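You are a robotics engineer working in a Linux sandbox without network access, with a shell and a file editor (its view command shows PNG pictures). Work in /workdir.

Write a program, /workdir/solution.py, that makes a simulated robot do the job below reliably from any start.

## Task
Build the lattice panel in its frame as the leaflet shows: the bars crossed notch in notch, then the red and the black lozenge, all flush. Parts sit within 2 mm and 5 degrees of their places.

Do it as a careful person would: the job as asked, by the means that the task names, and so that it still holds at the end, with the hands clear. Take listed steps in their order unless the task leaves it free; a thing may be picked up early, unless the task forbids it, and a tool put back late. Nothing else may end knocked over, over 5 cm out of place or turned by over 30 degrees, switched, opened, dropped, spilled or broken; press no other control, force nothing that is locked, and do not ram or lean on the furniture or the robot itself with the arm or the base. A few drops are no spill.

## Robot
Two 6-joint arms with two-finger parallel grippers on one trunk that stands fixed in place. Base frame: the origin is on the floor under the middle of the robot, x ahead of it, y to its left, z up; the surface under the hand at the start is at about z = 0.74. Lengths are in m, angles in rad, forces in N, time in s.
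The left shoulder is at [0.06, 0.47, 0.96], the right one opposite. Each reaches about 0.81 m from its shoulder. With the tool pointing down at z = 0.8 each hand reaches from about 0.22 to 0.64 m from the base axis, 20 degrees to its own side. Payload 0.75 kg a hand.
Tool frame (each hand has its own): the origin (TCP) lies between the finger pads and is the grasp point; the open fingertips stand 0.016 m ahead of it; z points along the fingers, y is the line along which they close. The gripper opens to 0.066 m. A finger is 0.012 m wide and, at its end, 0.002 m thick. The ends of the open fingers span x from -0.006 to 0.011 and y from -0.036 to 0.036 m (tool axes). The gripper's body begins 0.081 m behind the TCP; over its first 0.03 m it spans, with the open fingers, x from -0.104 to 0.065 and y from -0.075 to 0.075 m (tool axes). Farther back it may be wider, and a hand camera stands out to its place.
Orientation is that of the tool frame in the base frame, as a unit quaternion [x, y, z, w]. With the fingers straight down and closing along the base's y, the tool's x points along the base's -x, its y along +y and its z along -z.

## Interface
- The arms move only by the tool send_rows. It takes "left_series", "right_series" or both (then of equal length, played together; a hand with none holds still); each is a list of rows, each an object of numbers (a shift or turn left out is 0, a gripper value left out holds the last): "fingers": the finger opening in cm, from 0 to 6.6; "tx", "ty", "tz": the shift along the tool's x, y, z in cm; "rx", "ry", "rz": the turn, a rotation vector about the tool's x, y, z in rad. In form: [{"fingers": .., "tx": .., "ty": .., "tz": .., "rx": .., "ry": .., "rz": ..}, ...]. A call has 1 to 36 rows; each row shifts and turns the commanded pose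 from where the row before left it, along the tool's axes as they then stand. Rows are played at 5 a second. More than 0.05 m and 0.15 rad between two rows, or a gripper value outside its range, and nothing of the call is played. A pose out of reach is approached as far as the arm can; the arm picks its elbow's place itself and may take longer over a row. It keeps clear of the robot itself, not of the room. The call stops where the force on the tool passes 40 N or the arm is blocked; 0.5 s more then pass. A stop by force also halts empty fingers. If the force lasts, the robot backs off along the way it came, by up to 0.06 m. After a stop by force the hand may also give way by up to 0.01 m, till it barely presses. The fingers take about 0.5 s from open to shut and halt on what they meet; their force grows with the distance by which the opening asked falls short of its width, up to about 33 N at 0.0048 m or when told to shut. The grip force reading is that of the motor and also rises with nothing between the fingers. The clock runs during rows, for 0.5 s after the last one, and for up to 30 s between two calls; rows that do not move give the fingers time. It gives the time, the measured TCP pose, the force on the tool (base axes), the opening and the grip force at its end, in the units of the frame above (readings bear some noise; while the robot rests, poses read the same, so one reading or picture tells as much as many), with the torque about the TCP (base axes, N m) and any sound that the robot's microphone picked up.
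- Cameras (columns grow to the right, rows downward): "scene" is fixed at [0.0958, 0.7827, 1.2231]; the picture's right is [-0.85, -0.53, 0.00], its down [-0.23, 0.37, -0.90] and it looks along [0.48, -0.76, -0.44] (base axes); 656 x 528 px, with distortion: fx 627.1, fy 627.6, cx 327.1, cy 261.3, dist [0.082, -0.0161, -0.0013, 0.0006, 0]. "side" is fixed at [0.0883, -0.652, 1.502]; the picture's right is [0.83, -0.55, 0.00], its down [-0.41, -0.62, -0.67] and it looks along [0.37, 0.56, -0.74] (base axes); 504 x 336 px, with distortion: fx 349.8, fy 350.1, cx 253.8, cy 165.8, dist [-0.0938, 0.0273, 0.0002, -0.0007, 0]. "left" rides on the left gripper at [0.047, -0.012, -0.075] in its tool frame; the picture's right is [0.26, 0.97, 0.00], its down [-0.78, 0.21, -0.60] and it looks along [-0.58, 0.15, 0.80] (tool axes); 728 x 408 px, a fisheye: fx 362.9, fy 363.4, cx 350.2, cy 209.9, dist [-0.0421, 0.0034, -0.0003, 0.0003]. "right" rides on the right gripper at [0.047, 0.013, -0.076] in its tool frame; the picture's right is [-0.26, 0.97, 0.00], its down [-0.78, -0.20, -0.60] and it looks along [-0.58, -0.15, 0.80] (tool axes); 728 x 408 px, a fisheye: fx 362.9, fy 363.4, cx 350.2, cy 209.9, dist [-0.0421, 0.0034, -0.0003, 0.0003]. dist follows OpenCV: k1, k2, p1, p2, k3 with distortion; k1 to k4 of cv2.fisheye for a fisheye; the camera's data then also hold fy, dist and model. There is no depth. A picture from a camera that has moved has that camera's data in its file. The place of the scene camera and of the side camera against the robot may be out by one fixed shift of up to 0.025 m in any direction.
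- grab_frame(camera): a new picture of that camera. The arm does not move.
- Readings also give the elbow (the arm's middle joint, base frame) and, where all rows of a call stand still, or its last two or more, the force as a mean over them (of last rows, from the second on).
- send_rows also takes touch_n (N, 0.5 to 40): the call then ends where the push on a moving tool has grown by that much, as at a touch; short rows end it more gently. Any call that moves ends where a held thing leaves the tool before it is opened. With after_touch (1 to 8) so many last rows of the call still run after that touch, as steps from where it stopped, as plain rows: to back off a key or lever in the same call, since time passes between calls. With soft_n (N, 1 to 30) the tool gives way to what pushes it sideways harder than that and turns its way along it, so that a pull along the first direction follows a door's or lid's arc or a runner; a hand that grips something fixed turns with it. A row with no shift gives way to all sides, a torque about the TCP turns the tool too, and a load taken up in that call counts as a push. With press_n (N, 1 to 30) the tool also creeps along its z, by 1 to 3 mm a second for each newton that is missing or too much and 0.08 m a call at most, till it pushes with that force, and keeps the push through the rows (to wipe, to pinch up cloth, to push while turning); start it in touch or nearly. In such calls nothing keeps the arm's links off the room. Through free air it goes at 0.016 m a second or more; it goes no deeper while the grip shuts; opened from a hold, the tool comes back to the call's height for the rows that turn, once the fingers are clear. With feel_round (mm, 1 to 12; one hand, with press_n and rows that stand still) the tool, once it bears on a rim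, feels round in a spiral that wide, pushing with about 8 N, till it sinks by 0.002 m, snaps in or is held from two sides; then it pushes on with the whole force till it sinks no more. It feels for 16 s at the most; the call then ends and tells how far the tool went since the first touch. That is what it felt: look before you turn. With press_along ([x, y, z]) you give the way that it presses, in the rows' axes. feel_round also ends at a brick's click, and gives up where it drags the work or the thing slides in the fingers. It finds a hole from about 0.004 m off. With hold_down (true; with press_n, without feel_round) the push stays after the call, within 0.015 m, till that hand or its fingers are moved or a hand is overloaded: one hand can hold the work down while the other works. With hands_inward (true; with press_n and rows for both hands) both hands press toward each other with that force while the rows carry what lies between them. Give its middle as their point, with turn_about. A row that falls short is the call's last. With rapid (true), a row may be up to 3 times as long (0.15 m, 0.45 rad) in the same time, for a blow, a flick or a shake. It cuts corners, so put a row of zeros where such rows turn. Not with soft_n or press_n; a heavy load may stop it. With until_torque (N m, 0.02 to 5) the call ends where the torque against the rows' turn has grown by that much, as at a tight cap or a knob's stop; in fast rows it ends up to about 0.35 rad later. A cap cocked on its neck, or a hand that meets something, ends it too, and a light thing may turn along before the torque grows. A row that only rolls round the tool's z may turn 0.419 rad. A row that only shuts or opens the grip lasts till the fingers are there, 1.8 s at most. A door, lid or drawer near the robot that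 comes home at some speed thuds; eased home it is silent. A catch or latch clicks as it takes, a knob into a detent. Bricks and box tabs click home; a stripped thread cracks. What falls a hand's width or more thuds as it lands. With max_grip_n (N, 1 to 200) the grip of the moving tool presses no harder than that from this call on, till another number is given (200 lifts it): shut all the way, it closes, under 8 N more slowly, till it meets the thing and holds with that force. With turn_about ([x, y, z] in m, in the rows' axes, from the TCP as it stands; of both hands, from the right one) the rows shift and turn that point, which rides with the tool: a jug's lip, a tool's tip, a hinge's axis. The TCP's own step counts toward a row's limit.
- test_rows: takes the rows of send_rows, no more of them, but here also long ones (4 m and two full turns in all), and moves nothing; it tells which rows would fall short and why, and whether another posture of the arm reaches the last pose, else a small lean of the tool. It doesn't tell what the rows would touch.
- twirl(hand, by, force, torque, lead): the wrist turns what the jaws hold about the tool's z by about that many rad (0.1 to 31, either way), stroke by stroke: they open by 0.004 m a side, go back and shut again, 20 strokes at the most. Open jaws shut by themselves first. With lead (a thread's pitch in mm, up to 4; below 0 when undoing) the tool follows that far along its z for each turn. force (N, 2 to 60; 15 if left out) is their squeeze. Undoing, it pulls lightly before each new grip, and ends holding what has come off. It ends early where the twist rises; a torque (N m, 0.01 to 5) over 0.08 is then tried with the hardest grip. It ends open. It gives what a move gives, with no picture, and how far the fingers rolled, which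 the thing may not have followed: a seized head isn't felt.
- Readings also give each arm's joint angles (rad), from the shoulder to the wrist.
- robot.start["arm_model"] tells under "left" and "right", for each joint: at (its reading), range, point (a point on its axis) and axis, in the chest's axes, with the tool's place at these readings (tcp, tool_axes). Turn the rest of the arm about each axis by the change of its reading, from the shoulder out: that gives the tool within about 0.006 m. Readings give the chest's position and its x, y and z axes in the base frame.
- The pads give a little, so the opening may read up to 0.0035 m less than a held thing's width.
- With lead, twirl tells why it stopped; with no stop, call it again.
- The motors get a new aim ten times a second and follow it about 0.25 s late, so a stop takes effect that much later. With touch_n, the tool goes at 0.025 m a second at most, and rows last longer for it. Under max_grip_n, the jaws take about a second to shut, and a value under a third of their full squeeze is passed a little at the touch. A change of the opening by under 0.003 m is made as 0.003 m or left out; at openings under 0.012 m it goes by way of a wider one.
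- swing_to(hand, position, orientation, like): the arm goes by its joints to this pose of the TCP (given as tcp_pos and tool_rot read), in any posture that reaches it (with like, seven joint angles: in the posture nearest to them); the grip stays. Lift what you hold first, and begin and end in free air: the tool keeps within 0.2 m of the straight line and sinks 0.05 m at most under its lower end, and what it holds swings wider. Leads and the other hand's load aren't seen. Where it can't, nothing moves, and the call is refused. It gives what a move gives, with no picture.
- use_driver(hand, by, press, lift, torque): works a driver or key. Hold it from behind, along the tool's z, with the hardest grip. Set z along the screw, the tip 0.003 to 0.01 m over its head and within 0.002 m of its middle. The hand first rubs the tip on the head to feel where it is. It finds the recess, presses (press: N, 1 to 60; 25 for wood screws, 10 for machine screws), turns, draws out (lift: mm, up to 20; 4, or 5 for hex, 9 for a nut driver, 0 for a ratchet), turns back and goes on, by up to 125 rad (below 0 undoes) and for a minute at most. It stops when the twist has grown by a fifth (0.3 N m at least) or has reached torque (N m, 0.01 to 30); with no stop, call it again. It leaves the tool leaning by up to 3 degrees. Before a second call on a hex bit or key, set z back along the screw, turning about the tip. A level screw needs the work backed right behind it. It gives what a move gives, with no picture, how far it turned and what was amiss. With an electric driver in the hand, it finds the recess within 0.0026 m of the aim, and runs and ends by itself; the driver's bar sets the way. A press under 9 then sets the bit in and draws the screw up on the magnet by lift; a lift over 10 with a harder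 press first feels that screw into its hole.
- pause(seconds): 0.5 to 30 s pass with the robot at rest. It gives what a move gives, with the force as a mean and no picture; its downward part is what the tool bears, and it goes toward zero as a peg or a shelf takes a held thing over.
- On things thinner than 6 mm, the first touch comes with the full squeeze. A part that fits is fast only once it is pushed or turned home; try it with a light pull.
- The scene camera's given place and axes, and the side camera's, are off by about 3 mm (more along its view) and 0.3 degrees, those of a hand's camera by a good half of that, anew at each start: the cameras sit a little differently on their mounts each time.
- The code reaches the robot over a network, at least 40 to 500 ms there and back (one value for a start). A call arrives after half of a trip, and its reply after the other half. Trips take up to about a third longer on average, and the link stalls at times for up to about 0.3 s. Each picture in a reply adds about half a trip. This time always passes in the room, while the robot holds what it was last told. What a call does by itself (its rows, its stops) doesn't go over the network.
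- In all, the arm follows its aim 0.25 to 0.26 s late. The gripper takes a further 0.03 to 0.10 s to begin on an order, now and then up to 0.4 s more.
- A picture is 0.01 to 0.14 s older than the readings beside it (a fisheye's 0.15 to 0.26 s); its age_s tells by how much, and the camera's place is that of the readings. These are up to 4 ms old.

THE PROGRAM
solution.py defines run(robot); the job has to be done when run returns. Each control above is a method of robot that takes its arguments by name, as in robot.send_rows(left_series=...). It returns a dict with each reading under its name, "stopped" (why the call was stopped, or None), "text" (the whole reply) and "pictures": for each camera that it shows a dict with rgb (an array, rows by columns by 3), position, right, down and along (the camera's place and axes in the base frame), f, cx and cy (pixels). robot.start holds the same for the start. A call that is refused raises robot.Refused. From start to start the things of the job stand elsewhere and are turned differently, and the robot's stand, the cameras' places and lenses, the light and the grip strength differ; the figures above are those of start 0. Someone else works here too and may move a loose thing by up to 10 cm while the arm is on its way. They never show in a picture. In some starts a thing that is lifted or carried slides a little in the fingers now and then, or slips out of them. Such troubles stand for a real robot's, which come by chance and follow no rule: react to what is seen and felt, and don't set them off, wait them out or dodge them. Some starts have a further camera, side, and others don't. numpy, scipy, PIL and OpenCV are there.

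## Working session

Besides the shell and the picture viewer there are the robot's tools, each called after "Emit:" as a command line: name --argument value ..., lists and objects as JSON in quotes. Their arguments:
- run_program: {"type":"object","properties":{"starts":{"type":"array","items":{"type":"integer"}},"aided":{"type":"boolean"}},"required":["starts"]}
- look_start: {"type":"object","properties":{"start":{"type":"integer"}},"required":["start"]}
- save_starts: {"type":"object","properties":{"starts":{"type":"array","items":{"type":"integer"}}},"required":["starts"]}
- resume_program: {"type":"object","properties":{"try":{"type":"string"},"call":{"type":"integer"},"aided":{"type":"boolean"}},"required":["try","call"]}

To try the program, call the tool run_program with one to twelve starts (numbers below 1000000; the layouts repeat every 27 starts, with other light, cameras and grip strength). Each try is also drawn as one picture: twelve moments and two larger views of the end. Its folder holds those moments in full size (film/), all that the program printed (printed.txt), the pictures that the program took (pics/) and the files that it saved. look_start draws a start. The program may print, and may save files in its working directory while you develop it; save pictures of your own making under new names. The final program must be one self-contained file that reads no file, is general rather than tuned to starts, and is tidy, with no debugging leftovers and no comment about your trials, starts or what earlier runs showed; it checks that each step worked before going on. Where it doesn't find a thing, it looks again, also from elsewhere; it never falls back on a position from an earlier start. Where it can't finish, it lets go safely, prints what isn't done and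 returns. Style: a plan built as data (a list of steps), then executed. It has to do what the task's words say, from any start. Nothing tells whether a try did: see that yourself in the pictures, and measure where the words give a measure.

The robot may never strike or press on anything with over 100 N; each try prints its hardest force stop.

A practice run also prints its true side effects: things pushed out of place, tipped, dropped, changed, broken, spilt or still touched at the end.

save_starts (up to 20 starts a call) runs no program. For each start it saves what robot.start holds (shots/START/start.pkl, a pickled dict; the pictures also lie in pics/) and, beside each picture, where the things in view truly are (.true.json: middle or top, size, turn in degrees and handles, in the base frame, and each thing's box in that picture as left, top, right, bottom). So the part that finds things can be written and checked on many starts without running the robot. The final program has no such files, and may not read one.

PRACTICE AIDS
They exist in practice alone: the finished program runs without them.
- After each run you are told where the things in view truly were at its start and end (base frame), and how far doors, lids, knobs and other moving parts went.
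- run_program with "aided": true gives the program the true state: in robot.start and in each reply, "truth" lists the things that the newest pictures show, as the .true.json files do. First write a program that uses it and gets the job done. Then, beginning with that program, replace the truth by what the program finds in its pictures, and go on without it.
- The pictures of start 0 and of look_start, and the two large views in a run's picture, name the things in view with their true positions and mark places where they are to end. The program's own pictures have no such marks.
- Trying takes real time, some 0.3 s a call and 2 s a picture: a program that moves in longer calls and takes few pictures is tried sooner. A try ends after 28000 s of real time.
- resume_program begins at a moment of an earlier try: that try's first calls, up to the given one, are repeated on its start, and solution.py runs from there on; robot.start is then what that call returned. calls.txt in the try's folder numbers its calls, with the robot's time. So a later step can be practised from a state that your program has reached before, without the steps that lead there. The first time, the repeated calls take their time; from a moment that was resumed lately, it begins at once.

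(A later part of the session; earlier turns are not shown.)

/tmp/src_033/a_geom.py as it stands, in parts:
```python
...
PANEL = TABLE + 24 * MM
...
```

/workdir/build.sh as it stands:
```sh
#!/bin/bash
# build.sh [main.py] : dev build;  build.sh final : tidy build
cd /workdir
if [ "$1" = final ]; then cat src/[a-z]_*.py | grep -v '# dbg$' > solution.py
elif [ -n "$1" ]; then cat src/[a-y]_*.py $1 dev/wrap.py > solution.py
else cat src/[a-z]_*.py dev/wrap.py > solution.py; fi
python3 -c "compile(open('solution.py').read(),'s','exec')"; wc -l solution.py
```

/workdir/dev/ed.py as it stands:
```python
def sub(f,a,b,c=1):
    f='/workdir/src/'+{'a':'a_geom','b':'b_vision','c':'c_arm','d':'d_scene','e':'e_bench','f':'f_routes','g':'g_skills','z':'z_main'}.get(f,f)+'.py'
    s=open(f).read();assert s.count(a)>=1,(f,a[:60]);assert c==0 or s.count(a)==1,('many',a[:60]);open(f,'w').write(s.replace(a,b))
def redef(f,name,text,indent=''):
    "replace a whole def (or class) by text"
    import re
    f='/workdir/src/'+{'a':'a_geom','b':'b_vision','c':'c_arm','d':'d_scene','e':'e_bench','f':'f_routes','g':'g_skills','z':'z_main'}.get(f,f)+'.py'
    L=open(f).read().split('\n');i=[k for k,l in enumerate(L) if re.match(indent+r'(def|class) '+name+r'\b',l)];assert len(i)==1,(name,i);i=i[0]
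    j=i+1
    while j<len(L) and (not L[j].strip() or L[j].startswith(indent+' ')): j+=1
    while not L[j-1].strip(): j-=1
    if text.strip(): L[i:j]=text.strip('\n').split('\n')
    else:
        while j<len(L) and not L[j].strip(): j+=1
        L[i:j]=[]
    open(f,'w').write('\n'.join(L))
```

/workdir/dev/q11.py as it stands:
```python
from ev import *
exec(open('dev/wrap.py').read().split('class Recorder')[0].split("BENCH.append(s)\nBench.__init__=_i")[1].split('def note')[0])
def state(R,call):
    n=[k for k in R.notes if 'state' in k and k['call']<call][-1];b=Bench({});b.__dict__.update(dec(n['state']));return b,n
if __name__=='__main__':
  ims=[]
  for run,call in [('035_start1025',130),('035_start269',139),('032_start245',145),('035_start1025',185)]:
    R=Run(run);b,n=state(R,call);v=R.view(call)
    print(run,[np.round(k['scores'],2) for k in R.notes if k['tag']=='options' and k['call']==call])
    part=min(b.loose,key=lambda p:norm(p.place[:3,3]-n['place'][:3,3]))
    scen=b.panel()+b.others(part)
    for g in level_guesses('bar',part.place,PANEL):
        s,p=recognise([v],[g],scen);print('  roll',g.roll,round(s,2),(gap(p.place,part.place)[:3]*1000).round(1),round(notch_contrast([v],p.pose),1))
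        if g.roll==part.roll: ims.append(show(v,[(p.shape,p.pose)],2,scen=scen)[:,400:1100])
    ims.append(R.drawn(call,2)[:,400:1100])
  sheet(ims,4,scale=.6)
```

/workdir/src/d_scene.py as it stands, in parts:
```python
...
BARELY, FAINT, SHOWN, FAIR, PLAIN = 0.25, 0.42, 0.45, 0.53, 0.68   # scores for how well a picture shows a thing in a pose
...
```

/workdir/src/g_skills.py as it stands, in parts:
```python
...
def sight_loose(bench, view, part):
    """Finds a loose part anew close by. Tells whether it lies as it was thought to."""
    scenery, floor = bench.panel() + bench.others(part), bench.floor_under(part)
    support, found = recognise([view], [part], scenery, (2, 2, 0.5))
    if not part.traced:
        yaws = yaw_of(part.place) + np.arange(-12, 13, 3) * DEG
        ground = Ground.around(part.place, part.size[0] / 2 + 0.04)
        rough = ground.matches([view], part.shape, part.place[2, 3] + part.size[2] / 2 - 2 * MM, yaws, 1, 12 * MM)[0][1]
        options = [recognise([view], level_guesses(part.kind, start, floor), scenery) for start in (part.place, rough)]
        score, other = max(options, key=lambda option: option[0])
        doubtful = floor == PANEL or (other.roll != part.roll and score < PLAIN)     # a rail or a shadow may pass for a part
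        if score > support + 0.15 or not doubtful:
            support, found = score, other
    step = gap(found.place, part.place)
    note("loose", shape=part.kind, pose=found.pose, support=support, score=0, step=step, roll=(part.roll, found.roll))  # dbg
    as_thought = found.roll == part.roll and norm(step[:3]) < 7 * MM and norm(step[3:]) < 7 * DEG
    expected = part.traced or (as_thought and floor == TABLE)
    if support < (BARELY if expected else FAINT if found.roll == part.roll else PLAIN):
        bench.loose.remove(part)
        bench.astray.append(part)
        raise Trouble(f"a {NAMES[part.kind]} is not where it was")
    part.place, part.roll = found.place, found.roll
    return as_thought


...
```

```bash
cd /workdir && cat > dev/e.py <<'E'
from ed import *
sub('g_skills','''        doubtful = floor == PANEL or (other.roll != part.roll and score < PLAIN)     # a rail or a shadow may pass for a part
        if score > support + 0.15 or not doubtful:
''','''        doubtful = floor == PANEL or (other.roll != part.roll and score < max(PLAIN, support - 0.08))
        if score > support + 0.15 or not doubtful:     # a rail or a shadow may pass for a part
''')
E
cd dev && python3 e.py; cd .. && time timeout 560 ./r dev/q13.py | cut -c1-260
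```

```text
123 looks
029_start136 red 287 z773 old (0, 0) [ 0.1 -1.1 -0.1] new True 0 [ 0.1 -1.1 -0.1] -0.2 true [([5.0, 2.0, -0.0], 0)]
029_start136 black 361 z773 old (0, 0) [-0.2 -0.7 -0. ] new True 0 [-0.3 -0.7  0.1] -0.1 true [([5.0, 3.0, -0.0], 0)]
029_start136 black 397 z773 old (0, 0) [ 0.7 -1.2 -0.2] new True 0 [ 0.7 -1.2 -0.1] -0.2 true [([5.0, 3.0, -0.0], 0)]
029_start137 bar 143 z774 old (2, 2) [ 1.3 -0.4 -0.2] new True 2 [3.8 0.1 0.2] 0.2 true [([-5.0, 4.0, 0.0], 180)]
029_start139 red 187 z773 old (0, 0) [ 0.1 -1.5 -0.2] new True 0 [ 0.1 -1.3  0. ] 0.3 true [([5.0, -2.0, -0.0], 0)]
029_start139 black 277 z773 old (0, 0) [ 0.8 -1.8  0.2] new True 0 [ 0.8 -1.8 -0. ] -0.3 true [([5.0, -1.0, -0.0], 0)]
029_start139 black 312 z773 old (0, 0) [ 1.3 -1.2 -0.3] new True 0 [ 1.3 -1.3 -0.5] 0.3 true [([6.0, -1.0, -0.0], 0)]
029_start143 red 203 z773 old (0, 0) [-1.9 -4.  -0. ] new True 0 [-2.1 -3.2  0.2] 0.5 true [([-2.0, -0.0, -0.0], 0)]
029_start143 black 319 z773 old (0, 0) [-2.1 -3.4  0.3] new True 0 [-2.1 -3.5 -0.2] -0.2 true [([-2.0, -1.0, -0.0], 0)]
029_start152 red 208 z773 old (0, 0) [ 0.3 -1.2 -0.1] new True 0 [ 0.2 -1.3 -0.2] -0.6 true [([2.0, 2.0, -0.0], 0)]
029_start158 bar 165 z774 old (2, 2) [ 0.5 -0.2 -0.2] new True 2 [ 0.2 -0.2 -0.2] 0.1 true [([3.0, 1.0, 0.0], 180)]
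029_start159 red 254 z773 old (0, 0) [-0.9 -2.3 -0. ] new True 0 [-0.9 -2.3  0.1] -0.6 true [([1.0, 2.0, -0.0], 0)]
029_start161 bar 148 z774 old (2, 2) [ 1.1  2.  -0.1] new True 2 [ 1.2  1.7 -0.1] 0.1 true [([-2.0, 2.0, 0.0], 180)]
029_start161 red 222 z773 old (0, 0) [ 0.5 -0.6 -0.2] new True 0 [ 0.5 -0.9 -0.2] -0.5 true [([-1.0, -1.0, -0.0], 0)]
029_start161 black 332 z773 old (0, 0) [ 0.6 -1.  -0.1] new True 0 [ 0.5 -0.8  0.1] -0.4 true [([-1.0, -1.0, -0.0], 0)]
029_start161 black 368 z773 old (0, 0) [ 0.9  0.3 -0.3] new True 0 [ 0.9  0.4 -0.3] -0.5 true [([-2.0, 1.0, -0.0], 0)]
029_start178 red 214 z773 old (0, 0) [ 0.4  0.7 -0.2] new True 0 [ 0.4  0.7 -0.3] -0.2 true [([-3.0, -0.0, -0.0], 0)]
029_start178 black 318 z773 old (0, 0) [ 0.5 -0.4  0.4] new True 0 [ 0.6 -0.6  0. ] -0.6 true [([-4.0, -1.0, -0.0], 0)]
029_start178 black 354 z773 old (0, 0) [ 1.3 -0.3  0.1] new True 0 [ 1.2 -0.2  0.2] -0.1 true []
030_start175 red 289 z773 old (0, 0) [ 0.6  1.  -0.3] new True 0 [ 0.5  1.2 -0.3] -0.3 true [([-1.0, 3.0, -0.0], 0)]
030_start175 black 504 z773 old (0, 0) [ 0.4  1.8 -0.2] new True 0 [ 0.6  0.8 -0.1] -1.1 true [([-1.0, 3.0, -0.0], 0)]
030_start175 black 539 z773 old (0, 0) [ 0.9 -0.7 -0.4] new True 0 [ 0.9 -0.7 -0.4] -0.4 true [([-1.0, 2.0, -0.0], 0)]
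030_start177 red 188 z773 old (0, 0) [-1.1 -2.1 -0.4] new True 0 [-1.  -2.  -0.4] -0.3 true [([4.0, -3.0, -0.0], 0)]
030_start181 red 300 z773 old (0, 0) [ 0.1 -0.  -0.5] new True 0 [ 0.1  0.  -0.3] -0.6 true [([4.0, -3.0, -0.0], 0)]
030_start181 black 413 z773 old (0, 0) [ 0.2 -1.1  0.1] new True 0 [ 0.2 -0.9  0.1] -0.4 true [([4.0, -4.0, -0.0], 0)]
030_start181 black 584 z749 old (0, 1) [ 5.1 -6.6 -5.9] new True 0 [-2.4  4.8 -0.2] 0.6 true []
030_start188 bar 419 z767 old (3, 3) [ 4.9 13.2  0.5] new astray 3 [0. 0. 0.] 0.0 true []
030_start189 black 451 z773 old (0, 0) [-0.1 -3.8  0.2] new True 0 [-0.1 -3.7  0.4] -0.5 true [([-2.0, -0.0, -0.0], 0)]
030_start189 black 546 z773 old (0, 0) [-0.4 -3.1  0.2] new True 0 [-0.5 -2.9  0.4] -0.4 true [([-2.0, -1.0, -0.0], 0)]
030_start189 black 581 z773 old (0, 0) [-0.3 -2.8  0.2] new True 0 [-0.3 -2.8  0.1] -0.4 true []
031_start202 red 431 z773 old (0, 0) [-0.3  0.2 -0.3] new True 0 [-0.2 -0.1 -0.4] -0.5 true [([-2.0, 3.0, -0.0], 0)]
031_start202 black 524 z773 old (0, 0) [-0.1  0.9 -0.1] new True 0 [ 0.7  0.1 -0.3] -0.3 true [([-2.0, 5.0, -0.0], 0)]
031_start202 black 559 z773 old (0, 0) [-0.3 -0.7 -0.1] new True 0 [-0.3 -0.7 -0.1] -1.2 true [([-2.0, 3.0, -0.0], 0)]
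031_start203 red 242 z773 old (0, 0) [ 0.9 -2.  -0.1] new True 0 [ 1.  -2.  -0.1] 0.3 true [([1.0, 1.0, -0.0], 0)]
031_start203 black 836 z773 old (0, 0) [ 1.5 -2.2 -0.4] new True 0 [ 2.2 -2.2  0. ] 0.1 true [([0.0, 2.0, -0.0], 0)]
031_start206 red 201 z773 old (0, 0) [ 0.4 -1.7 -0.3] new True 0 [-0.7 -1.7 -0. ] -0.6 true [([1.0, 1.0, -0.0], 0)]
031_start211 black 544 z749 old (0, 1) [ 6.9 -4.8 -5.9] new True 0 [1.4 0.3 0.2] -0.5 true []
031_start215 bar 244 z774 old (2, 2) [ 2.3  2.2 -0.2] new True 2 [ 2.3  2.2 -0.2] -0.2 true [([-1.0, 0.0, 0.0], 180)]
031_start215 bar 335 z774 old (2, 2) [2.3 1.9 0.1] new True 2 [ 2.4  2.3 -0.1] -0.0 true [([-2.0, 0.0, 0.0], 180)]
031_start215 red 560 z773 old (0, 0) [ 0.5 -0.8 -0. ] new True 0 [ 0.5 -0.7 -0. ] -0.4 true [([-0.0, -2.0, -0.0], 0)]
031_start215 black 652 z773 old (0, 0) [0.5 0.1 0.1] new True 0 [0.5 0.2 0.2] 0.1 true [([-1.0, -1.0, -0.0], 0)]
031_start215 black 745 z773 old (0, 0) [ 1.3 -1.2  0.3] new True 0 [ 1.3 -1.3  0.1] -0.2 true [([-0.0, -3.0, -0.0], 0)]
031_start215 black 991 z749 old (0, 1) [16.6 -5.1 -5.9] new astray 0 [0. 0. 0.] 0.0 true [([12.0, -7.0, -6.0], 90)]
031_start216 red 242 z773 old (0, 0) [-0.2 -1.7  0.1] new True 0 [-0.1 -1.8  0.1] -0.3 true [([-2.0, 1.0, -0.0], 0)]
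031_start216 black 423 z773 old (0, 0) [ 0.4 -3.   0.2] new True 0 [ 0.3 -2.8  0.5] -0.4 true [([-2.0, -1.0, -0.0], 0)]
031_start219 red 588 z755 old (0, 1) [ 2.  9. -2.] new False 1 [ 2.  9. -2.] -7.1 true []
031_start223 bar 375 z774 old (2, 2) [ 4.2  6.1 -0.7] new False 2 [ 4.2  5.9 -0.6] 0.4 true [([5.0, 9.0, 0.0], 180)]
031_start223 bar 377 z773 old (2, 2) [-0.1 -0.3  0.2] new True 2 [-0.1 -0.5 -0.4] -0.1 true [([0.0, 2.0, 1.0], 180)]
031_start226 red 356 z773 old (0, 0) [ 0.6 -1.5 -0.5] new True 0 [ 0.6 -1.6 -0.3] -0.7 true [([-2.0, 5.0, -0.0], 0)]
031_start226 red 470 z743 old (1, 0) [ -9.5 -21.6   6.5] new astray 1 [0. 0. 0.] 0.0 true []
032_start243 red 187 z773 old (0, 0) [-1.1 -1.9 -0.2] new True 0 [-1.1 -2.  -0.1] -0.3 true [([-2.0, 1.0, -0.0], 0)]
032_start243 black 279 z773 old (0, 0) [-0.6 -2.2  0.2] new True 0 [-0.6 -1.9  0.5] -0.5 true [([-2.0, 1.0, -0.0], 0)]
032_start243 black 314 z773 old (0, 0) [-1.3 -2.1 -0.1] new True 0 [-1.3 -2.2 -0.3] -0.6 true []
032_start244 red 236 z773 old (0, 0) [-0.1  0.5 -0. ] new True 0 [ 0.2 -0.3 -0.4] -0.7 true [([5.0, 3.0, -0.0], 0)]
032_start244 black 347 z773 old (0, 0) [ 0.3 -0.6  0. ] new True 0 [ 0.1 -0.4  0.2] -1.0 true [([5.0, 3.0, -0.0], 0)]
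032_start245 bar 145 z774 old (2, 2) [21.2 -0.1  0.1] new True 2 [ 0.4 -0.6  0.1] -0.1 true [([-5.0, 3.0, 0.0], 180)]
032_start245 bar 147 z774 old (2, 2) [-11.4  -1.1   0.1] new True 2 [-2.5 -1.  -0.3] -0.0 true [([-26.0, 3.0, -0.0], 180)]
032_start245 bar 149 z774 old (2, 2) [-8.9  1.1 -0.3] new True 2 [-0.6  1.1 -0.3] -0.1 true [([-15.0, 4.0, -0.0], 180)]
032_start245 bar 151 z773 old (2, 2) [14.9 -0.1  0.3] new True 2 [ 1.  -0.2  0. ] -0.3 true [([-6.0, 3.0, 0.0], 180)]
032_start245 bar 153 z774 old (2, 2) [ 1.3 -0.9  0. ] new True 2 [ 0.9 -0.9  0.1] -0.4 true [([-21.0, 3.0, -0.0], 180)]
032_start246 red 214 z773 old (0, 0) [-0.7 -1.5 -0.3] new True 0 [-0.7 -1.5 -0.3] -0.6 true [([-6.0, 0.0, -0.0], 0)]
032_start251 red 206 z773 old (0, 0) [-0.6 -2.2  0.1] new True 0 [-0.6 -2.2 -0.1] -0.4 true [([-0.0, 0.0, -0.0], 0)]
032_start251 black 330 z773 old (0, 0) [-1.  -5.2  0.1] new True 0 [-1.  -4.2  0.2] -0.2 true [([-1.0, -2.0, -0.0], 0)]
032_start254 red 188 z773 old (0, 0) [-1.1  2.5 -0.2] new True 0 [-1.1  2.3 -0.2] -0.4 true [([-5.0, 7.0, -0.0], 0)]
032_start254 black 301 z773 old (0, 0) [-0.6  2.6  0.1] new True 0 [-0.6  2.5 -0.3] 0.1 true [([-5.0, 6.0, -0.0], 0)]
033_start255 red 201 z773 old (0, 0) [-0.2  0.3 -0.3] new True 0 [-0.1  0.3 -0.2] -0.6 true [([-7.0, -4.0, -0.0], 0)]
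033_start255 black 327 z773 old (0, 0) [-2.5  0.2 -0.2] new True 0 [-2.5  0.2 -0.2] -0.8 true [([-9.0, -4.0, -0.0], 0)]
033_start255 black 466 z749 old (0, 1) [ 5.4 -3.6 -6. ] new True 0 [ 0.5  2.  -0.2] -0.7 true [([-10.0, -7.0, -0.0], 0)]
033_start256 red 174 z773 old (0, 0) [ 0.4 -0.3 -0.2] new True 0 [ 0.3 -0.4 -0.2] -0.8 true [([-2.0, 3.0, -0.0], 0)]
033_start256 black 265 z773 old (0, 0) [ 0.6 -0.2  0.1] new True 0 [ 0.5 -0.2  0.1] -0.8 true [([-1.0, 4.0, -0.0], 0)]
033_start256 black 300 z773 old (0, 0) [ 0.2 -0.2 -0.6] new True 0 [ 0.1 -0.2 -0.2] -0.7 true [([-1.0, 3.0, -0.0], 0)]
033_start257 black 316 z773 old (0, 0) [ 0.5 -2.4  0. ] new True 0 [-0.7 -1.7 -0.1] -0.4 true [([-0.0, 2.0, -0.0], 0)]
033_start258 red 186 z773 old (0, 0) [ 2.3 -1.4 -0.1] new True 0 [ 2.4 -1.4 -0.2] -0.5 true [([8.0, -3.0, -0.0], 0)]
033_start259 red 199 z773 old (0, 0) [ 0.4  1.  -0.7] new True 0 [ 0.3  0.9 -0.5] -0.7 true [([-4.0, 0.0, -0.0], 0)]
033_start259 black 303 z773 old (0, 0) [-0.5  0.9 -0.1] new True 0 [-0.6  0.7 -0.3] -0.3 true []
033_start259 black 338 z773 old (0, 0) [ 0.9  0.  -0.2] new True 0 [ 1.   0.1 -0.2] -0.3 true [([-4.0, -1.0, -0.0], 0)]
033_start260 red 198 z773 old (0, 0) [ 0.4 -0.4 -0.2] new True 0 [ 0.1 -0.5  0.1] -0.3 true [([1.0, 2.0, -0.0], 0)]
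033_start261 red 220 z773 old (0, 0) [-0.8  0.9 -0.6] new True 0 [-0.9  0.9 -0.4] -0.3 true [([-2.0, 0.0, -0.0], 0)]
033_start261 black 295 z749 old (0, 1) [ 6.3 -5.8 -6.1] new True 0 [ 0.8 -0.1 -0.2] -0.1 true []
033_start261 black 381 z773 old (0, 0) [-0.6  0.5 -0.1] new True 0 [-0.8  0.5 -0.2] -0.6 true [([-2.0, 1.0, -0.0], 0)]
033_start262 red 192 z773 old (0, 0) [-2.1  2.  -0.4] new True 0 [-2.1  1.9 -0.6] -0.2 true [([3.0, -1.0, -0.0], 0)]
033_start262 black 302 z773 old (0, 0) [-2.1  1.3 -0.1] new True 0 [-2.1  1.3 -0.1] -0.8 true [([4.0, -1.0, -0.0], 0)]
033_start264 black 424 z743 old (1, 0) [  4.4 -11.9   5.5] new True 1 [ 1.6 -0.1  0.1] -1.8 true [([2.0, 4.0, -1.0], 90)]
033_start265 black 530 z743 old (1, 0) [6.5 3.5 5.6] new astray 1 [0. 0. 0.] 0.0 true []
033_start266 bar 131 z774 old (2, 2) [-0.7 -0.2 -0. ] new True 2 [-0.4 -0.1 -0.2] -0.1 true [([1.0, 0.0, 0.0], 180)]
035_start1025 bar 130 z774 old (2, 0) [8.2 4.  0.4] new True 2 [3.9 1.8 0.3] -1.7 true [([-2.0, -1.0, 0.0], 180)]
035_start1025 red 353 z773 old (0, 0) [ 0.8 -1.9 -0.3] new True 0 [ 0.7 -1.6  0. ] -0.6 true [([-2.0, -2.0, -0.0], 0)]
035_start1025 black 443 z773 old (0, 0) [ 0.2 -1.   0.3] new True 0 [ 0.2 -1.   0.2] -0.6 true [([-1.0, -2.0, -0.0], 0)]
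035_start1025 black 478 z773 old (0, 0) [ 0.4 -1.7 -0.7] new True 0 [ 0.5 -1.9 -0.5] -0.4 true [([-1.0, -3.0, -0.0], 0)]
035_start269 bar 139 z774 old (2, 0) [ 8.5  1.7 -0.1] new True 2 [0.7 3.2 0.2] 0.2 true [([-3.0, 0.0, 0.0], 180)]
035_start269 red 315 z773 old (0, 0) [-0.2 -1.  -0.5] new True 0 [-0.3 -0.8 -0.2] -0.4 true [([-3.0, -1.0, -0.0], 0)]
035_start269 black 409 z773 old (0, 0) [-0.1  0.   0.2] new True 0 [-0.  -0.3  0.3] -0.8 true [([-2.0, -0.0, -0.0], 0)]
035_start269 black 444 z773 old (0, 0) [ 0.3 -0.6  0. ] new True 0 [ 0.4 -0.7  0. ] -0.2 true [([-2.0, -1.0, -0.0], 0)]
035_start270 red 185 z773 old (0, 0) [ 0.1 -4.8 -0. ] new True 0 [ 0.2 -4.7  0. ] -0.8 true [([-2.0, -3.0, -0.0], 0)]
035_start270 black 274 z773 old (0, 0) [ 0.3 -3.7  0.3] new True 0 [ 0.2 -3.9  0.2] -1.1 true [([-2.0, -0.0, -0.0], 0)]
035_start270 black 309 z773 old (0, 0) [ 0.  -2.8 -0.1] new True 0 [ 0.  -2.9  0.1] -0.4 true []
035_start271 red 236 z773 old (0, 0) [-0.4  0.6 -0.1] new True 0 [-0.3  0.4 -0.1] 0.0 true [([4.0, 3.0, -0.0], 0)]
035_start271 black 311 z773 old (0, 0) [-0.9  0.3  0.1] new True 0 [-0.9  0.5  0.1] 0.1 true [([5.0, 2.0, -0.0], 0)]
035_start271 black 347 z773 old (0, 0) [-1.   1.1  0.1] new True 0 [0.  0.5 0. ] 0.1 true [([4.0, 2.0, -0.0], 0)]
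035_start272 bar 144 z774 old (2, 2) [ 0.5 -0.2 -0.2] new True 2 [ 0.4 -0.2 -0.2] -0.1 true [([-5.0, 3.0, 0.0], 180)]
036_start1025 bar 136 z774 old (2, 2) [ 4.3  0.9 -0. ] new True 2 [ 4.3  0.9 -0. ] -2.2 true [([-2.0, -1.0, 0.0], 180)]
036_start1025 red 208 z773 old (0, 0) [-0.2 -1.2 -0.1] new True 0 [-0.2 -1.2 -0.1] -0.3 true [([-2.0, -2.0, -0.0], 0)]
036_start1025 black 299 z773 old (0, 0) [-0.2 -1.4 -0.1] new True 0 [-0.2 -1.4 -0.1] -0.6 true [([-2.0, -2.0, -0.0], 0)]
036_start1025 black 336 z773 old (0, 0) [ 0.4 -2.2 -0.3] new True 0 [ 0.4 -2.2 -0.3] -0.2 true [([-2.0, -2.0, -0.0], 0)]
036_start158 bar 131 z774 old (2, 2) [ 0.6  0.3 -0.5] new True 2 [ 0.6  0.3 -0.5] -0.1 true [([2.0, 0.0, 0.0], 180)]
036_start158 black 278 z773 old (0, 0) [-0.3 -1.3 -0.2] new True 0 [-0.3 -1.3 -0.2] -0.4 true [([1.0, -0.0, -0.0], 0)]
036_start278 red 207 z773 old (0, 0) [-1.8 -2.5  0.1] new True 0 [-1.8 -2.5  0.1] -0.1 true [([-1.0, -0.0, -0.0], 0)]
036_start278 black 319 z773 old (0, 0) [-1.4 -3.3  0.1] new True 0 [-1.4 -3.3  0.1] -1.0 true [([-1.0, 0.0, -0.0], 0)]
036_start281 red 174 z773 old (0, 0) [-1.   1.7 -0.2] new True 0 [-1.   1.7 -0.2] -0.1 true [([-5.0, 5.0, -0.0], 0)]
036_start281 red 210 z773 old (0, 0) [-1.2  2.1 -0.2] new True 0 [-1.2  2.1 -0.2] 0.2 true [([-6.0, 6.0, -0.0], 0)]
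036_start281 black 283 z773 old (0, 0) [-0.5  1.4 -0.3] new True 0 [-0.5  1.4 -0.3] -0.1 true [([-5.0, 6.0, -0.0], 0)]
036_start281 black 318 z773 old (0, 0) [-0.2  2.1 -0.2] new True 0 [-0.2  2.1 -0.2] 0.0 true [([-6.0, 6.0, -0.0], 0)]
036_start281 black 430 z773 old (0, 0) [-0.4  1.3 -0.4] new True 0 [-0.4  1.3 -0.4] 0.2 true [([-5.0, 6.0, -0.0], 0)]
036_start282 red 199 z773 old (0, 0) [-0.5 -0.1 -0.1] new True 0 [-0.5 -0.1 -0.1] -0.5 true [([-6.0, -5.0, -0.0], 0)]
036_start282 black 327 z773 old (0, 0) [-1.6 -0.2 -0.2] new True 0 [-1.6 -0.2 -0.2] -0.8 true [([-8.0, -5.0, -0.0], 0)]
036_start283 bar 103 z756 old (2, 0) [ 1.6  1.2 -0.4] new True 2 [1.5 0.6 0.1] -0.2 true [([8.0, 37.0, -1.0], 180), ([-0.0, 3.0, -1.0], 180)]
036_start283 red 217 z773 old (0, 0) [ 1.1 -1.1 -0.1] new True 0 [ 1.1 -1.1 -0.1] -0.6 true [([-0.0, 2.0, -0.0], 0)]
036_start283 black 306 z773 old (0, 0) [1.3 0.6 0.3] new True 0 [1.3 0.6 0.3] -0.0 true [([-0.0, 4.0, -0.0], 0)]
036_start283 black 341 z773 old (0, 0) [ 0.8 -0.8 -0.2] new True 0 [ 0.8 -0.8 -0.2] -1.4 true [([-1.0, 3.0, -0.0], 0)]
036_start296 red 191 z773 old (0, 0) [ 0.3 -1.8  0.1] new True 0 [ 0.3 -1.8  0.1] -0.6 true [([-1.0, -1.0, -0.0], 0)]
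036_start296 black 288 z773 old (0, 0) [ 1.  -0.9  0.1] new True 0 [ 1.  -0.9  0.1] -0.6 true [([-1.0, -1.0, -0.0], 0)]
036_start296 black 324 z773 old (0, 0) [ 0.9 -2.1 -0. ] new True 0 [ 0.9 -2.1 -0. ] -0.5 true [([-2.0, -2.0, -0.0], 0)]
036_start299 bar 146 z774 old (2, 2) [-0.6  0.1 -0.4] new True 2 [-0.6  0.1 -0.4] -0.0 true [([-5.0, 3.0, 0.0], 180)]
real	0m32.547s
user	1m2.327s
sys	0m2.055s
```

```bash
cd /workdir && ./r dev/l1.py 036_start280 56 98 2>&1 | cut -c1-170 | head -60; grep -n "^def insert" -A75 src/g_skills.py
```

```text
56 0s frame sup 0.89 seen 0.00 [ 0.4  0.8 -0.2 -0.   0.1  0. ]
56 0s step == fit lower bar 1
56 0s pick left bar (506 400 755|17) tip [-12.   0.  -6.] lean 0 cost 0.1 open 23
58 0s loose sup 0.90 score 0.00 [-0.2  0.2 -0.2  0.  -0.  -0.1] (0, 0)
60 139s reach [ 1.  -0.1  0.4 -0.1 -0.2 -0.1]
60 139s eased {'bearing': 1.2, 'at': np.float64(0.35357863572527126), 'short': np.float64(0.35357863572527126), 'flat': False}
63 0s held sup 1.00 tries [100. 100.] [-0.3 -0.1 -0.4 -0.1 -0.1  0.1]
63 0s insert left slot 0 cost 0.1 lean 0
65 0s held sup 0.96 tries [96. 96.] [ 0.1 -0.  -0.2  0.1  0.1  0. ]
65 0s frame sup 0.82 seen 0.00 [ 0.5 -0.8 -1.  -0.  -0.1 -0.1]
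66 153s height [-0.   0.8 25.9  0.2  0.1  0.1]
67 155s height [-0.2  0.9 17.5  0.1  0.1  0.1]
69 158s height [ 1.2  0.7 25.2  0.1 -0.2  0. ]
70 160s height [ 0.6  0.5 14.8  0.2 -0.3  0.1]
71 162s height [ 0.7  0.5  8.4  0.2 -0.3 -0. ]
72 166s stirred {'at': array([ 0.,  0.,  0.,  0., -0., -0.])}
73 169s stirred {'at': array([ 0.,  0.,  0.,  0., -0.,  0.])}
74 171s height [ 0.7  1.4  7.8  0.3 -0.2  0.2]
75 174s stirred {'at': array([ 0.,  0.,  0.,  0., -0.,  0.])}
76 177s stirred {'at': array([ 0.,  0.,  0.,  0., -0.,  0.])}
78 181s insert left slot 0 cost 0.1 lean 0
80 0s held sup 0.75 tries [75. 75.] [ 0.1  0.1  0.1 -0.2 -0.6  0.4]
80 0s frame sup 0.82 seen 0.00 [ 0.5 -0.5 -1.  -0.  -0.  -0. ]
81 188s height [ 0.5  1.  26.3 -0.  -0.2 -0. ]
82 190s height [ 0.8  0.1 14.7 -0.  -0.2  0.1]
83 192s height [ 1.1  0.3  7.5 -0.1 -0.3  0.1]
84 194s height [ 1.4  0.6  7.3  0.1 -0.3  0.1]
85 197s stirred {'at': array([ 0.,  0.,  0., -0.,  0.,  0.])}
86 200s stirred {'at': array([-0., -0.,  0., -0.,  0.,  0.])}
88 204s insert left slot 0 cost 0.1 lean 0
90 0s held sup 0.96 tries [96. 96.] [ 0.3  0.2  0.9 -0.2 -0.6  0.3]
90 0s frame sup 0.81 seen 0.00 [ 0.   0.3 -1.   0.   0.   0.1]
91 210s height [-0.6 -0.3 23.7 -0.   0.   0.2]
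92 213s height [ 0.7  0.  14.1  0.1 -0.1  0. ]
93 215s height [ 0.3 -0.3  6.7  0.1 -0.   0.1]
94 217s height [ 0.4  0.2 -0.2 -0.1 -0.   0.1]
302:def insert(bench, arm, slot):
303-    """Fits the held part into its slot. Tells whether it did; if not, the part is still in the hand."""
304-    for offset in (0, 1.2 * MM, -1.2 * MM):
305-        costs = held_seat_costs(bench, arm, slot)
306-        if not np.isfinite(costs.min()):
307-            return False
308-        way = costs.argmin()
309-        seat = slot.place @ HALF_TURNS[way] @ pose(offset * X)
310-        note("insert", hand=arm.hand, slot=SLOTS.index(slot), cost=costs.min(), held=arm.held.place)  # dbg
311-        view = hover(bench, arm, bench.frame @ seat)
312-        if not sight_held(arm, view) and slot.kind == "bar":
313-            return False
314-        frame = sight_frame(bench, view, arm.held.moved(view.tool))
315-        if not np.isfinite(held_seat_costs(bench, arm, slot)[way]):
316-            return False
317-        went_in = work_in(arm, frame @ seat)
318-        arm.push(-1 * Z)
319-        if went_in:
320-            bench.astray.append(let_go(arm))
321-            arm.glide(raised(arm.tool, 22 * MM), 8 * MM)
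322-            return True
323-        arm.glide(raised(arm.tool, 24 * MM), 6 * MM)
324-    return False
325-
326-
327-def press_on(bench, part, offset):
328-    """Works a part down under the shut fingertips."""
329-    options = [(*touching_pose(bench, arm, part, offset), arm) for arm in bench.arms.values()]
330-    cost, tool, arm = min(options, key=lambda option: option[0])
331-    if np.isfinite(cost):
332-        bench.travel(arm, bench.cleared(arm, tool), 0)
333-        arm.glide(raised(tool, 3 * MM), 8 * MM)
334-        arm.follow([raised(tool, -depth * MM) for depth in (0, 2, 3)])
335-        arm.stir(4, 1.5, part.place[:3, 1])
336-        for _ in range(2):
337-            arm.push(-4 * Z, -7 * Z, -7 * Z)
338-        note("pressed", height=(arm.tool - tool)[2, 3] / MM)  # dbg
339-        arm.push(-1 * Z)
340-        arm.glide(raised(arm.tool, 15 * MM), 8 * MM)
341-
342-
343-def see_home(bench, slot):
344-    """Makes sure that the slot's part sits flush, pressing it down where it stands proud."""
345-    for presses_left in (2, 1, 0):
346-        score, ends = sight_slot(bench, slot)
347-        if score > BARELY and ends.max() < (1.5 if presses_left else 2.5) * MM:
348-            bench.filled.append(slot)
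349-            bench.astray.pop()
350-            return
351-        if presses_left:
352-            along = 0.33 * np.sign(ends[1] - ends[0])
353-            proud = max(0.0, ends @ (0.5 - along, 0.5 + along))
354-            press_on(bench, slot.moved(raised(bench.frame, proud)), along * slot.size[0])
355-    raise Trouble(f"the {NAMES[slot.kind]} does not sit flush")
356-
357-
358-def hand_over(bench, giver):
359-    """Passes a part that lay flat to the other hand, which takes it by its faces. Gives that arm."""
360-    side = SIDE[giver.hand]
361-    taker = bench.arms["right" if side > 0 else "left"]
362-    upright = spin(X, side * np.pi / 2)
363-    place = level(0.36, 0, 0.86, 0) @ spin(X, -side * 45 * DEG)
364-    bench.travel(giver, place @ inverse(giver.held.place))
365-    check_hold(giver)
366-    sight_held(giver, giver.look())
367-    held = giver.held.moved(giver.tool)
368-    part = Part(held.kind, held.place @ upright, roll_after_handover(giver, held.roll))
369-    grip = grip_pose((29 if part.kind == "bar" else 14) * MM, 0, -10 * DEG)
370-    bench.travel(taker, part.place @ grip @ pose((10 * MM, 0, -50 * MM)), 30 * MM, alone=False)
371-    found, score = search([taker.look()], part.shape, part.pose, spread(part.place, 1.5, 1.5))
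372-    note("offered", shape=part.kind, pose=found, support=score, step=gap(found, part.pose))  # dbg
373-    if score > FAINT:
374-        part.pose = found
375-    taker.glide(part.place @ grip @ pose(-14 * MM * Z), 14 * MM)
376-    taker.glide(part.place @ grip, 5 * MM)
377-    note("reach", miss=gap(inverse(part.place) @ taker.tool, grip))  # dbg
```

```bash
cd /workdir && ./build.sh final && python3 dev/lint.py; grep -n "note(\|dbg\|pickle\|open(" solution.py; awk '{ if (length($0)>m) m=length($0) } END {print m}' solution.py; md5sum solution.py; cp solution.py dev/final_037.py; rm -rf /tmp/src_037; cp -r src /tmp/src_037
```

```text
2113 solution.py
unused ['run']
twice []
long lines [] False
139
d03f0547cf9d244adae41640ecce396d  solution.py
```

Emit:
run_program --starts '[1035,1036,1037,1038,1039,1040,1041,1042,1043,1044,1045,1046]'

```text
start 1035: the program ran to its end; ended at 1036 s after 572 calls; force stops 0; side effects: none; picture: runs/037_start1035/film.png
truly, at the start (base frame, m): lattice frame middle [0.5, 0.14, 0.752], turned -80.0 degrees; notched lattice bar middle [0.512, 0.543, 0.756], turned -13.0 degrees; notched lattice bar middle [0.504, 0.51, 0.756], turned -13.0 degrees; notched lattice bar middle [0.497, 0.477, 0.756], turned -13.0 degrees; notched lattice bar middle [0.489, 0.444, 0.756], turned -13.0 degrees; notched lattice bar middle [0.482, 0.411, 0.756], turned -13.0 degrees; notched lattice bar middle [0.474, 0.378, 0.756], turned -13.0 degrees; red lacquered slat middle [0.592, -0.11, 0.749], turned -45.0 degrees; red lacquered slat middle [0.311, -0.186, 0.749], turned -58.0 degrees; red lacquered slat middle [0.512, -0.133, 0.755], turned 0.0 degrees; red lacquered slat middle [0.675, -0.209, 0.749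], turned 32.0 degrees; black lacquered slat middle [0.408, -0.065, 0.755], turned 0.0 degrees; black lacquered slat middle [0.385, -0.318, 0.749], turned 10.0 degrees; black lacquered slat middle [0.582, -0.213, 0.749], turned -114.0 degrees; black lacquered slat middle [0.454, -0.329, 0.749], turned -91.0 degrees; black lacquered slat middle [0.352, -0.274, 0.749], turned 178.0 degrees
truly, at the end (base frame, m): 
The panel is built.

start 1036: the program ran to its end; ended at 896 s after 495 calls; force stops 0; side effects: none; picture: runs/037_start1036/film.png
truly, at the start (base frame, m): lattice frame middle [0.465, 0.107, 0.752], turned 95.0 degrees; notched lattice bar middle [0.465, 0.506, 0.756], turned 18.0 degrees; notched lattice bar middle [0.476, 0.474, 0.756], turned 18.0 degrees; notched lattice bar middle [0.486, 0.441, 0.756], turned 18.0 degrees; notched lattice bar middle [0.497, 0.409, 0.756], turned 18.0 degrees; notched lattice bar middle [0.508, 0.377, 0.756], turned 18.0 degrees; notched lattice bar middle [0.518, 0.344, 0.756], turned 18.0 degrees; red lacquered slat middle [0.468, -0.064, 0.749], turned 169.0 degrees; red lacquered slat middle [0.306, -0.199, 0.749], turned 55.0 degrees; red lacquered slat middle [0.512, -0.183, 0.755], turned 0.0 degrees; red lacquered slat middle [0.669, -0.204, 0.749], turned -143.0 degrees; black lacquered slat middle [0.408, -0.115, 0.755], turned 0.0 degrees; black lacquered slat middle [0.408, -0.183, 0.755], turned 0.0 degrees; black lacquered slat middle [0.352, -0.063, 0.749], turned -9.0 degrees; black lacquered slat middle [0.379, -0.354, 0.749], turned 165.0 degrees; black lacquered slat middle [0.579, -0.09, 0.749], turned 157.0 degrees
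truly, at the end (base frame, m): 
The panel is built.

start 1037: the program ran to its end; ended at 799 s after 463 calls; force stops 0; side effects: none; picture: runs/037_start1037/film.png
truly, at the start (base frame, m): 
truly, at the end (base frame, m): lattice frame middle [0.451, 0.055, 0.752], turned -177.0 degrees; notched lattice bar middle [0.451, 0.054, 0.754], turned 4.0 degrees; notched lattice bar middle [0.447, 0.112, 0.754], turned 3.0 degrees; notched lattice bar middle [0.454, -0.003, 0.754], turned 4.0 degrees; notched lattice bar middle [0.509, 0.058, 0.754], turned -86.0 degrees; notched lattice bar middle [0.451, 0.055, 0.754], turned -87.0 degrees; notched lattice bar middle [0.392, 0.051, 0.754], turned -87.0 degrees; red lacquered slat middle [0.423, 0.024, 0.753], turned 138.0 degrees; red lacquered slat middle [0.478, 0.085, 0.753], turned 138.0 degrees; red lacquered slat middle [0.42, 0.082, 0.753], turned 48.0 degrees; red lacquered slat middle [0.481, 0.027, 0.753], turned -132.0 degrees; black lacquered slat middle [0.474, 0.143, 0.753], turned 138.0 degrees; black lacquered slat middle [0.539, 0.031, 0.753], turned 48.0 degrees; black lacquered slat middle [0.536, 0.089, 0.753], turned 139.0 degrees; black lacquered slat middle [0.485, -0.03, 0.753], turned 48.0 degrees; black lacquered slat middle [0.365, 0.02, 0.753], turned -41.0 degrees
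The panel is built.

start 1038: the program ran to its end; ended at 896 s after 488 calls; force stops 0; side effects: none; picture: runs/037_start1038/film.png
truly, at the start (base frame, m): lattice frame middle [0.517, 0.066, 0.752], turned -90.0 degrees; notched lattice bar middle [0.488, 0.417, 0.756], turned -4.0 degrees; notched lattice bar middle [0.485, 0.383, 0.756], turned -4.0 degrees; notched lattice bar middle [0.483, 0.35, 0.756], turned -4.0 degrees; notched lattice bar middle [0.48, 0.316, 0.756], turned -4.0 degrees; notched lattice bar middle [0.478, 0.282, 0.756], turned -4.0 degrees; notched lattice bar middle [0.543, 0.513, 0.75], turned 175.0 degrees; red lacquered slat middle [0.626, -0.118, 0.749], turned 178.0 degrees; red lacquered slat middle [0.366, -0.365, 0.749], turned -6.0 degrees; red lacquered slat middle [0.496, -0.474, 0.749], turned -58.0 degrees; red lacquered slat middle [0.512, -0.335, 0.755], turned 0.0 degrees; black lacquered slat middle [0.424, -0.426, 0.749], turned -125.0 degrees; black lacquered slat middle [0.738, -0.313, 0.749], turned -31.0 degrees; black lacquered slat middle [0.595, -0.263, 0.749], turned -94.0 degrees; black lacquered slat middle [0.408, -0.335, 0.755], turned 0.0 degrees; black lacquered slat middle [0.3, -0.059, 0.749], turned -104.0 degrees
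truly, at the end (base frame, m): 
The panel is built.

start 1039: the program ran to its end; ended at 857 s after 448 calls; force stops 0; side effects: none; picture: runs/037_start1039/film.png
truly, at the start (base frame, m): 
truly, at the end (base frame, m): 
The panel is built.

start 1040: the program ran to its end; ended at 1113 s after 499 calls; force stops 0; side effects: none; picture: runs/037_start1040/film.png
truly, at the start (base frame, m): lattice frame middle [0.498, -0.007, 0.752], turned -94.0 degrees; notched lattice bar middle [0.491, 0.379, 0.756], turned 9.0 degrees; notched lattice bar middle [0.496, 0.346, 0.756], turned 9.0 degrees; notched lattice bar middle [0.502, 0.312, 0.756], turned 9.0 degrees; notched lattice bar middle [0.507, 0.278, 0.756], turned 9.0 degrees; notched lattice bar middle [0.512, 0.245, 0.756], turned 9.0 degrees; notched lattice bar middle [0.518, 0.211, 0.756], turned 9.0 degrees; red lacquered slat middle [0.408, -0.249, 0.755], turned 0.0 degrees; red lacquered slat middle [0.417, -0.171, 0.749], turned -179.0 degrees; red lacquered slat middle [0.674, -0.191, 0.749], turned -159.0 degrees; red lacquered slat middle [0.355, -0.467, 0.749], turned -55.0 degrees; black lacquered slat middle [0.52, -0.482, 0.749], turned -109.0 degrees; black lacquered slat middle [0.292, -0.373, 0.749], turned -53.0 degrees; black lacquered slat middle [0.592, -0.198, 0.743], turned -113.0 degrees; black lacquered slat middle [0.422, -0.47, 0.749], turned -44.0 degrees; black lacquered slat middle [0.66, -0.277, 0.749], turned 46.0 degrees
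truly, at the end (base frame, m): 
The panel is built.

start 1041: the program ran to its end; ended at 888 s after 465 calls; force stops 0; side effects: none; picture: runs/037_start1041/film.png
truly, at the start (base frame, m): 
truly, at the end (base frame, m): lattice frame middle [0.493, 0.083, 0.752], turned 177.0 degrees; notched lattice bar middle [0.493, 0.083, 0.754], turned -3.0 degrees; notched lattice bar middle [0.496, 0.14, 0.754], turned -3.0 degrees; notched lattice bar middle [0.49, 0.025, 0.754], turned -3.0 degrees; notched lattice bar middle [0.551, 0.079, 0.754], turned -93.0 degrees; notched lattice bar middle [0.493, 0.082, 0.754], turned -93.0 degrees; notched lattice bar middle [0.435, 0.085, 0.754], turned -93.0 degrees; red lacquered slat middle [0.466, 0.113, 0.753], turned 42.0 degrees; red lacquered slat middle [0.523, 0.11, 0.753], turned 132.0 degrees; red lacquered slat middle [0.52, 0.052, 0.753], turned -138.0 degrees; red lacquered slat middle [0.462, 0.055, 0.753], turned 132.0 degrees; black lacquered slat middle [0.526, 0.168, 0.753], turned -48.0 degrees; black lacquered slat middle [0.405, 0.059, 0.753], turned -47.0 degrees; black lacquered slat middle [0.579, 0.05, 0.753], turned 42.0 degrees; black lacquered slat middle [0.581, 0.107, 0.753], turned 132.0 degrees; black lacquered slat middle [0.459, -0.003, 0.753], turned 132.0 degrees
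The panel is built.

start 1042: the program ran to its end; ended at 938 s after 481 calls; force stops 0; side effects: none; picture: runs/037_start1042/film.png
truly, at the start (base frame, m): 
truly, at the end (base frame, m): lattice frame middle [0.477, -0.001, 0.752], turned -84.0 degrees; notched lattice bar middle [0.483, -0.059, 0.754], turned 6.0 degrees; notched lattice bar middle [0.477, -0.001, 0.754], turned 6.0 degrees; notched lattice bar middle [0.471, 0.056, 0.754], turned 6.0 degrees; notched lattice bar middle [0.419, -0.007, 0.754], turned -84.0 degrees; notched lattice bar middle [0.477, -0.001, 0.754], turned -84.0 degrees; notched lattice bar middle [0.535, 0.005, 0.754], turned -84.0 degrees; red lacquered slat middle [0.503, 0.031, 0.753], turned 141.0 degrees; red lacquered slat middle [0.509, -0.027, 0.753], turned 51.0 degrees; red lacquered slat middle [0.445, 0.024, 0.753], turned 50.0 degrees; red lacquered slat middle [0.451, -0.033, 0.753], turned -39.0 degrees; black lacquered slat middle [0.566, -0.021, 0.753], turned 51.0 degrees; black lacquered slat middle [0.497, 0.088, 0.753], turned 141.0 degrees; black lacquered slat middle [0.56, 0.037, 0.753], turned 141.0 degrees; black lacquered slat middle [0.388, 0.018, 0.753], turned -130.0 degrees; black lacquered slat middle [0.515, -0.085, 0.753], turned -129.0 degrees
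The panel is built.

start 1043: the program ran to its end; ended at 846 s after 481 calls; force stops 0; side effects: none; picture: runs/037_start1043/film.png
truly, at the start (base frame, m): lattice frame middle [0.518, 0.06, 0.752], turned -93.0 degrees; notched lattice bar middle [0.46, 0.415, 0.756], turned 0.0 degrees; notched lattice bar middle [0.46, 0.381, 0.756], turned 0.0 degrees; notched lattice bar middle [0.46, 0.347, 0.756], turned 0.0 degrees; notched lattice bar middle [0.46, 0.313, 0.756], turned 0.0 degrees; notched lattice bar middle [0.46, 0.279, 0.756], turned 0.0 degrees; notched lattice bar middle [0.466, 0.489, 0.75], turned -176.0 degrees; red lacquered slat middle [0.467, -0.426, 0.749], turned -38.0 degrees; red lacquered slat middle [0.408, -0.301, 0.755], turned 0.0 degrees; red lacquered slat middle [0.604, -0.139, 0.749], turned -54.0 degrees; red lacquered slat middle [0.608, -0.25, 0.749], turned 109.0 degrees; black lacquered slat middle [0.288, 0.064, 0.749], turned -106.0 degrees; black lacquered slat middle [0.314, -0.216, 0.749], turned 143.0 degrees; black lacquered slat middle [0.408, -0.267, 0.755], turned 0.0 degrees; black lacquered slat middle [0.623, -0.34, 0.749], turned -120.0 degrees; black lacquered slat middle [0.426, -0.118, 0.749], turned -10.0 degrees
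truly, at the end (base frame, m): 
The panel is built.

start 1044: the program ran to its end; ended at 880 s after 489 calls; force stops 0; side effects: none; picture: runs/037_start1044/film.png
truly, at the start (base frame, m): 
truly, at the end (base frame, m): 
The panel is built.

start 1045: the program ran to its end; ended at 644 s after 356 calls; force stops 0; side effects: none; picture: runs/037_start1045/film.png
truly, at the start (base frame, m): lattice frame middle [0.497, 0.047, 0.752], turned 5.0 degrees; notched lattice bar middle [0.495, 0.42, 0.756], turned 1.0 degrees; notched lattice bar middle [0.495, 0.386, 0.756], turned 1.0 degrees; notched lattice bar middle [0.496, 0.352, 0.756], turned 1.0 degrees; notched lattice bar middle [0.533, 0.522, 0.75], turned -154.0 degrees; notched lattice bar middle [0.497, 0.284, 0.756], turned 1.0 degrees; notched lattice bar middle [0.498, 0.25, 0.756], turned 1.0 degrees; red lacquered slat middle [0.341, -0.218, 0.749], turned 58.0 degrees; red lacquered slat middle [0.697, -0.19, 0.749], turned 13.0 degrees; red lacquered slat middle [0.562, -0.233, 0.755], turned 0.0 degrees; red lacquered slat middle [0.472, -0.441, 0.749], turned 122.0 degrees; black lacquered slat middle [0.486, -0.12, 0.743], turned 179.0 degrees; black lacquered slat middle [0.355, -0.288, 0.749], turned -151.0 degrees; black lacquered slat middle [0.741, -0.348, 0.749], turned 146.0 degrees; black lacquered slat middle [0.36, -0.376, 0.749], turned -111.0 degrees; black lacquered slat middle [0.562, -0.165, 0.755], turned 0.0 degrees
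truly, at the end (base frame, m): lattice frame middle [0.487, 0.044, 0.752], turned 6.0 degrees; notched lattice bar middle [0.495, 0.422, 0.756], turned 1.0 degrees; notched lattice bar middle [0.495, 0.388, 0.756], turned 1.0 degrees; notched lattice bar middle [0.496, 0.354, 0.756], turned 1.0 degrees; notched lattice bar middle [0.533, 0.522, 0.75], turned -154.0 degrees; notched lattice bar middle [0.545, 0.05, 0.754], turned -85.0 degrees; notched lattice bar middle [0.487, 0.044, 0.754], turned -84.0 degrees; red lacquered slat middle [0.341, -0.218, 0.749], turned 58.0 degrees; red lacquered slat middle [0.697, -0.19, 0.749], turned 13.0 degrees; red lacquered slat middle [0.562, -0.233, 0.755], turned 0.0 degrees; red lacquered slat middle [0.472, -0.441, 0.749], turned 122.0 degrees; black lacquered slat middle [0.486, -0.12, 0.743], turned 179.0 degrees; black lacquered slat middle [0.355, -0.288, 0.749], turned -151.0 degrees; black lacquered slat middle [0.741, -0.348, 0.749], turned 146.0 degrees; black lacquered slat middle [0.36, -0.376, 0.749], turned -111.0 degrees; black lacquered slat middle [0.562, -0.165, 0.755], turned 0.0 degrees
fit lower bar 3: no such part is in sight and within reach
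fit lower bar 3: no such part is in sight and within reach
fit lower bar 3: no such part is in sight and within reach
fit lower bar 3: no such part is in sight and within reach
fit lower bar 3: no such part is in sight and within reach
fit lower bar 3: no such part is in sight and within reach
fit lower bar 3: no such part is in sight and within reach
Not done: fit lower bar 3, fit upper bar 1, fit upper bar 2, fit upper bar 3, fit red slat 1, fit red slat 2, fit red slat 3, fit red slat 4, fit black slat 1, fit black slat 2, fit black slat 3, fit black slat 4, fit black slat 5, fit black slat 6, fit black slat 7, fit black slat 8, put the frame back

start 1046: the program ran to its end; ended at 1116 s after 525 calls; force stops 0; side effects: none; picture: runs/037_start1046/film.png
truly, at the start (base frame, m): lattice frame middle [0.472, 0.095, 0.752], turned -91.0 degrees; notched lattice bar middle [0.509, 0.489, 0.756], turned -20.0 degrees; notched lattice bar middle [0.498, 0.457, 0.756], turned -20.0 degrees; notched lattice bar middle [0.486, 0.425, 0.756], turned -20.0 degrees; notched lattice bar middle [0.475, 0.393, 0.756], turned -20.0 degrees; notched lattice bar middle [0.463, 0.361, 0.756], turned -20.0 degrees; notched lattice bar middle [0.451, 0.329, 0.756], turned -20.0 degrees; red lacquered slat middle [0.408, -0.149, 0.755], turned 0.0 degrees; red lacquered slat middle [0.491, -0.07, 0.743], turned 170.0 degrees; red lacquered slat middle [0.667, -0.199, 0.749], turned -104.0 degrees; red lacquered slat middle [0.286, -0.297, 0.749], turned -67.0 degrees; black lacquered slat middle [0.307, -0.177, 0.749], turned -109.0 degrees; black lacquered slat middle [0.528, -0.352, 0.749], turned -27.0 degrees; black lacquered slat middle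 [0.308, -0.017, 0.749], turned -76.0 degrees; black lacquered slat middle [0.625, -0.09, 0.749], turned 66.0 degrees; black lacquered slat middle [0.512, -0.115, 0.755], turned 0.0 degrees
truly, at the end (base frame, m): 
The panel is built.
```

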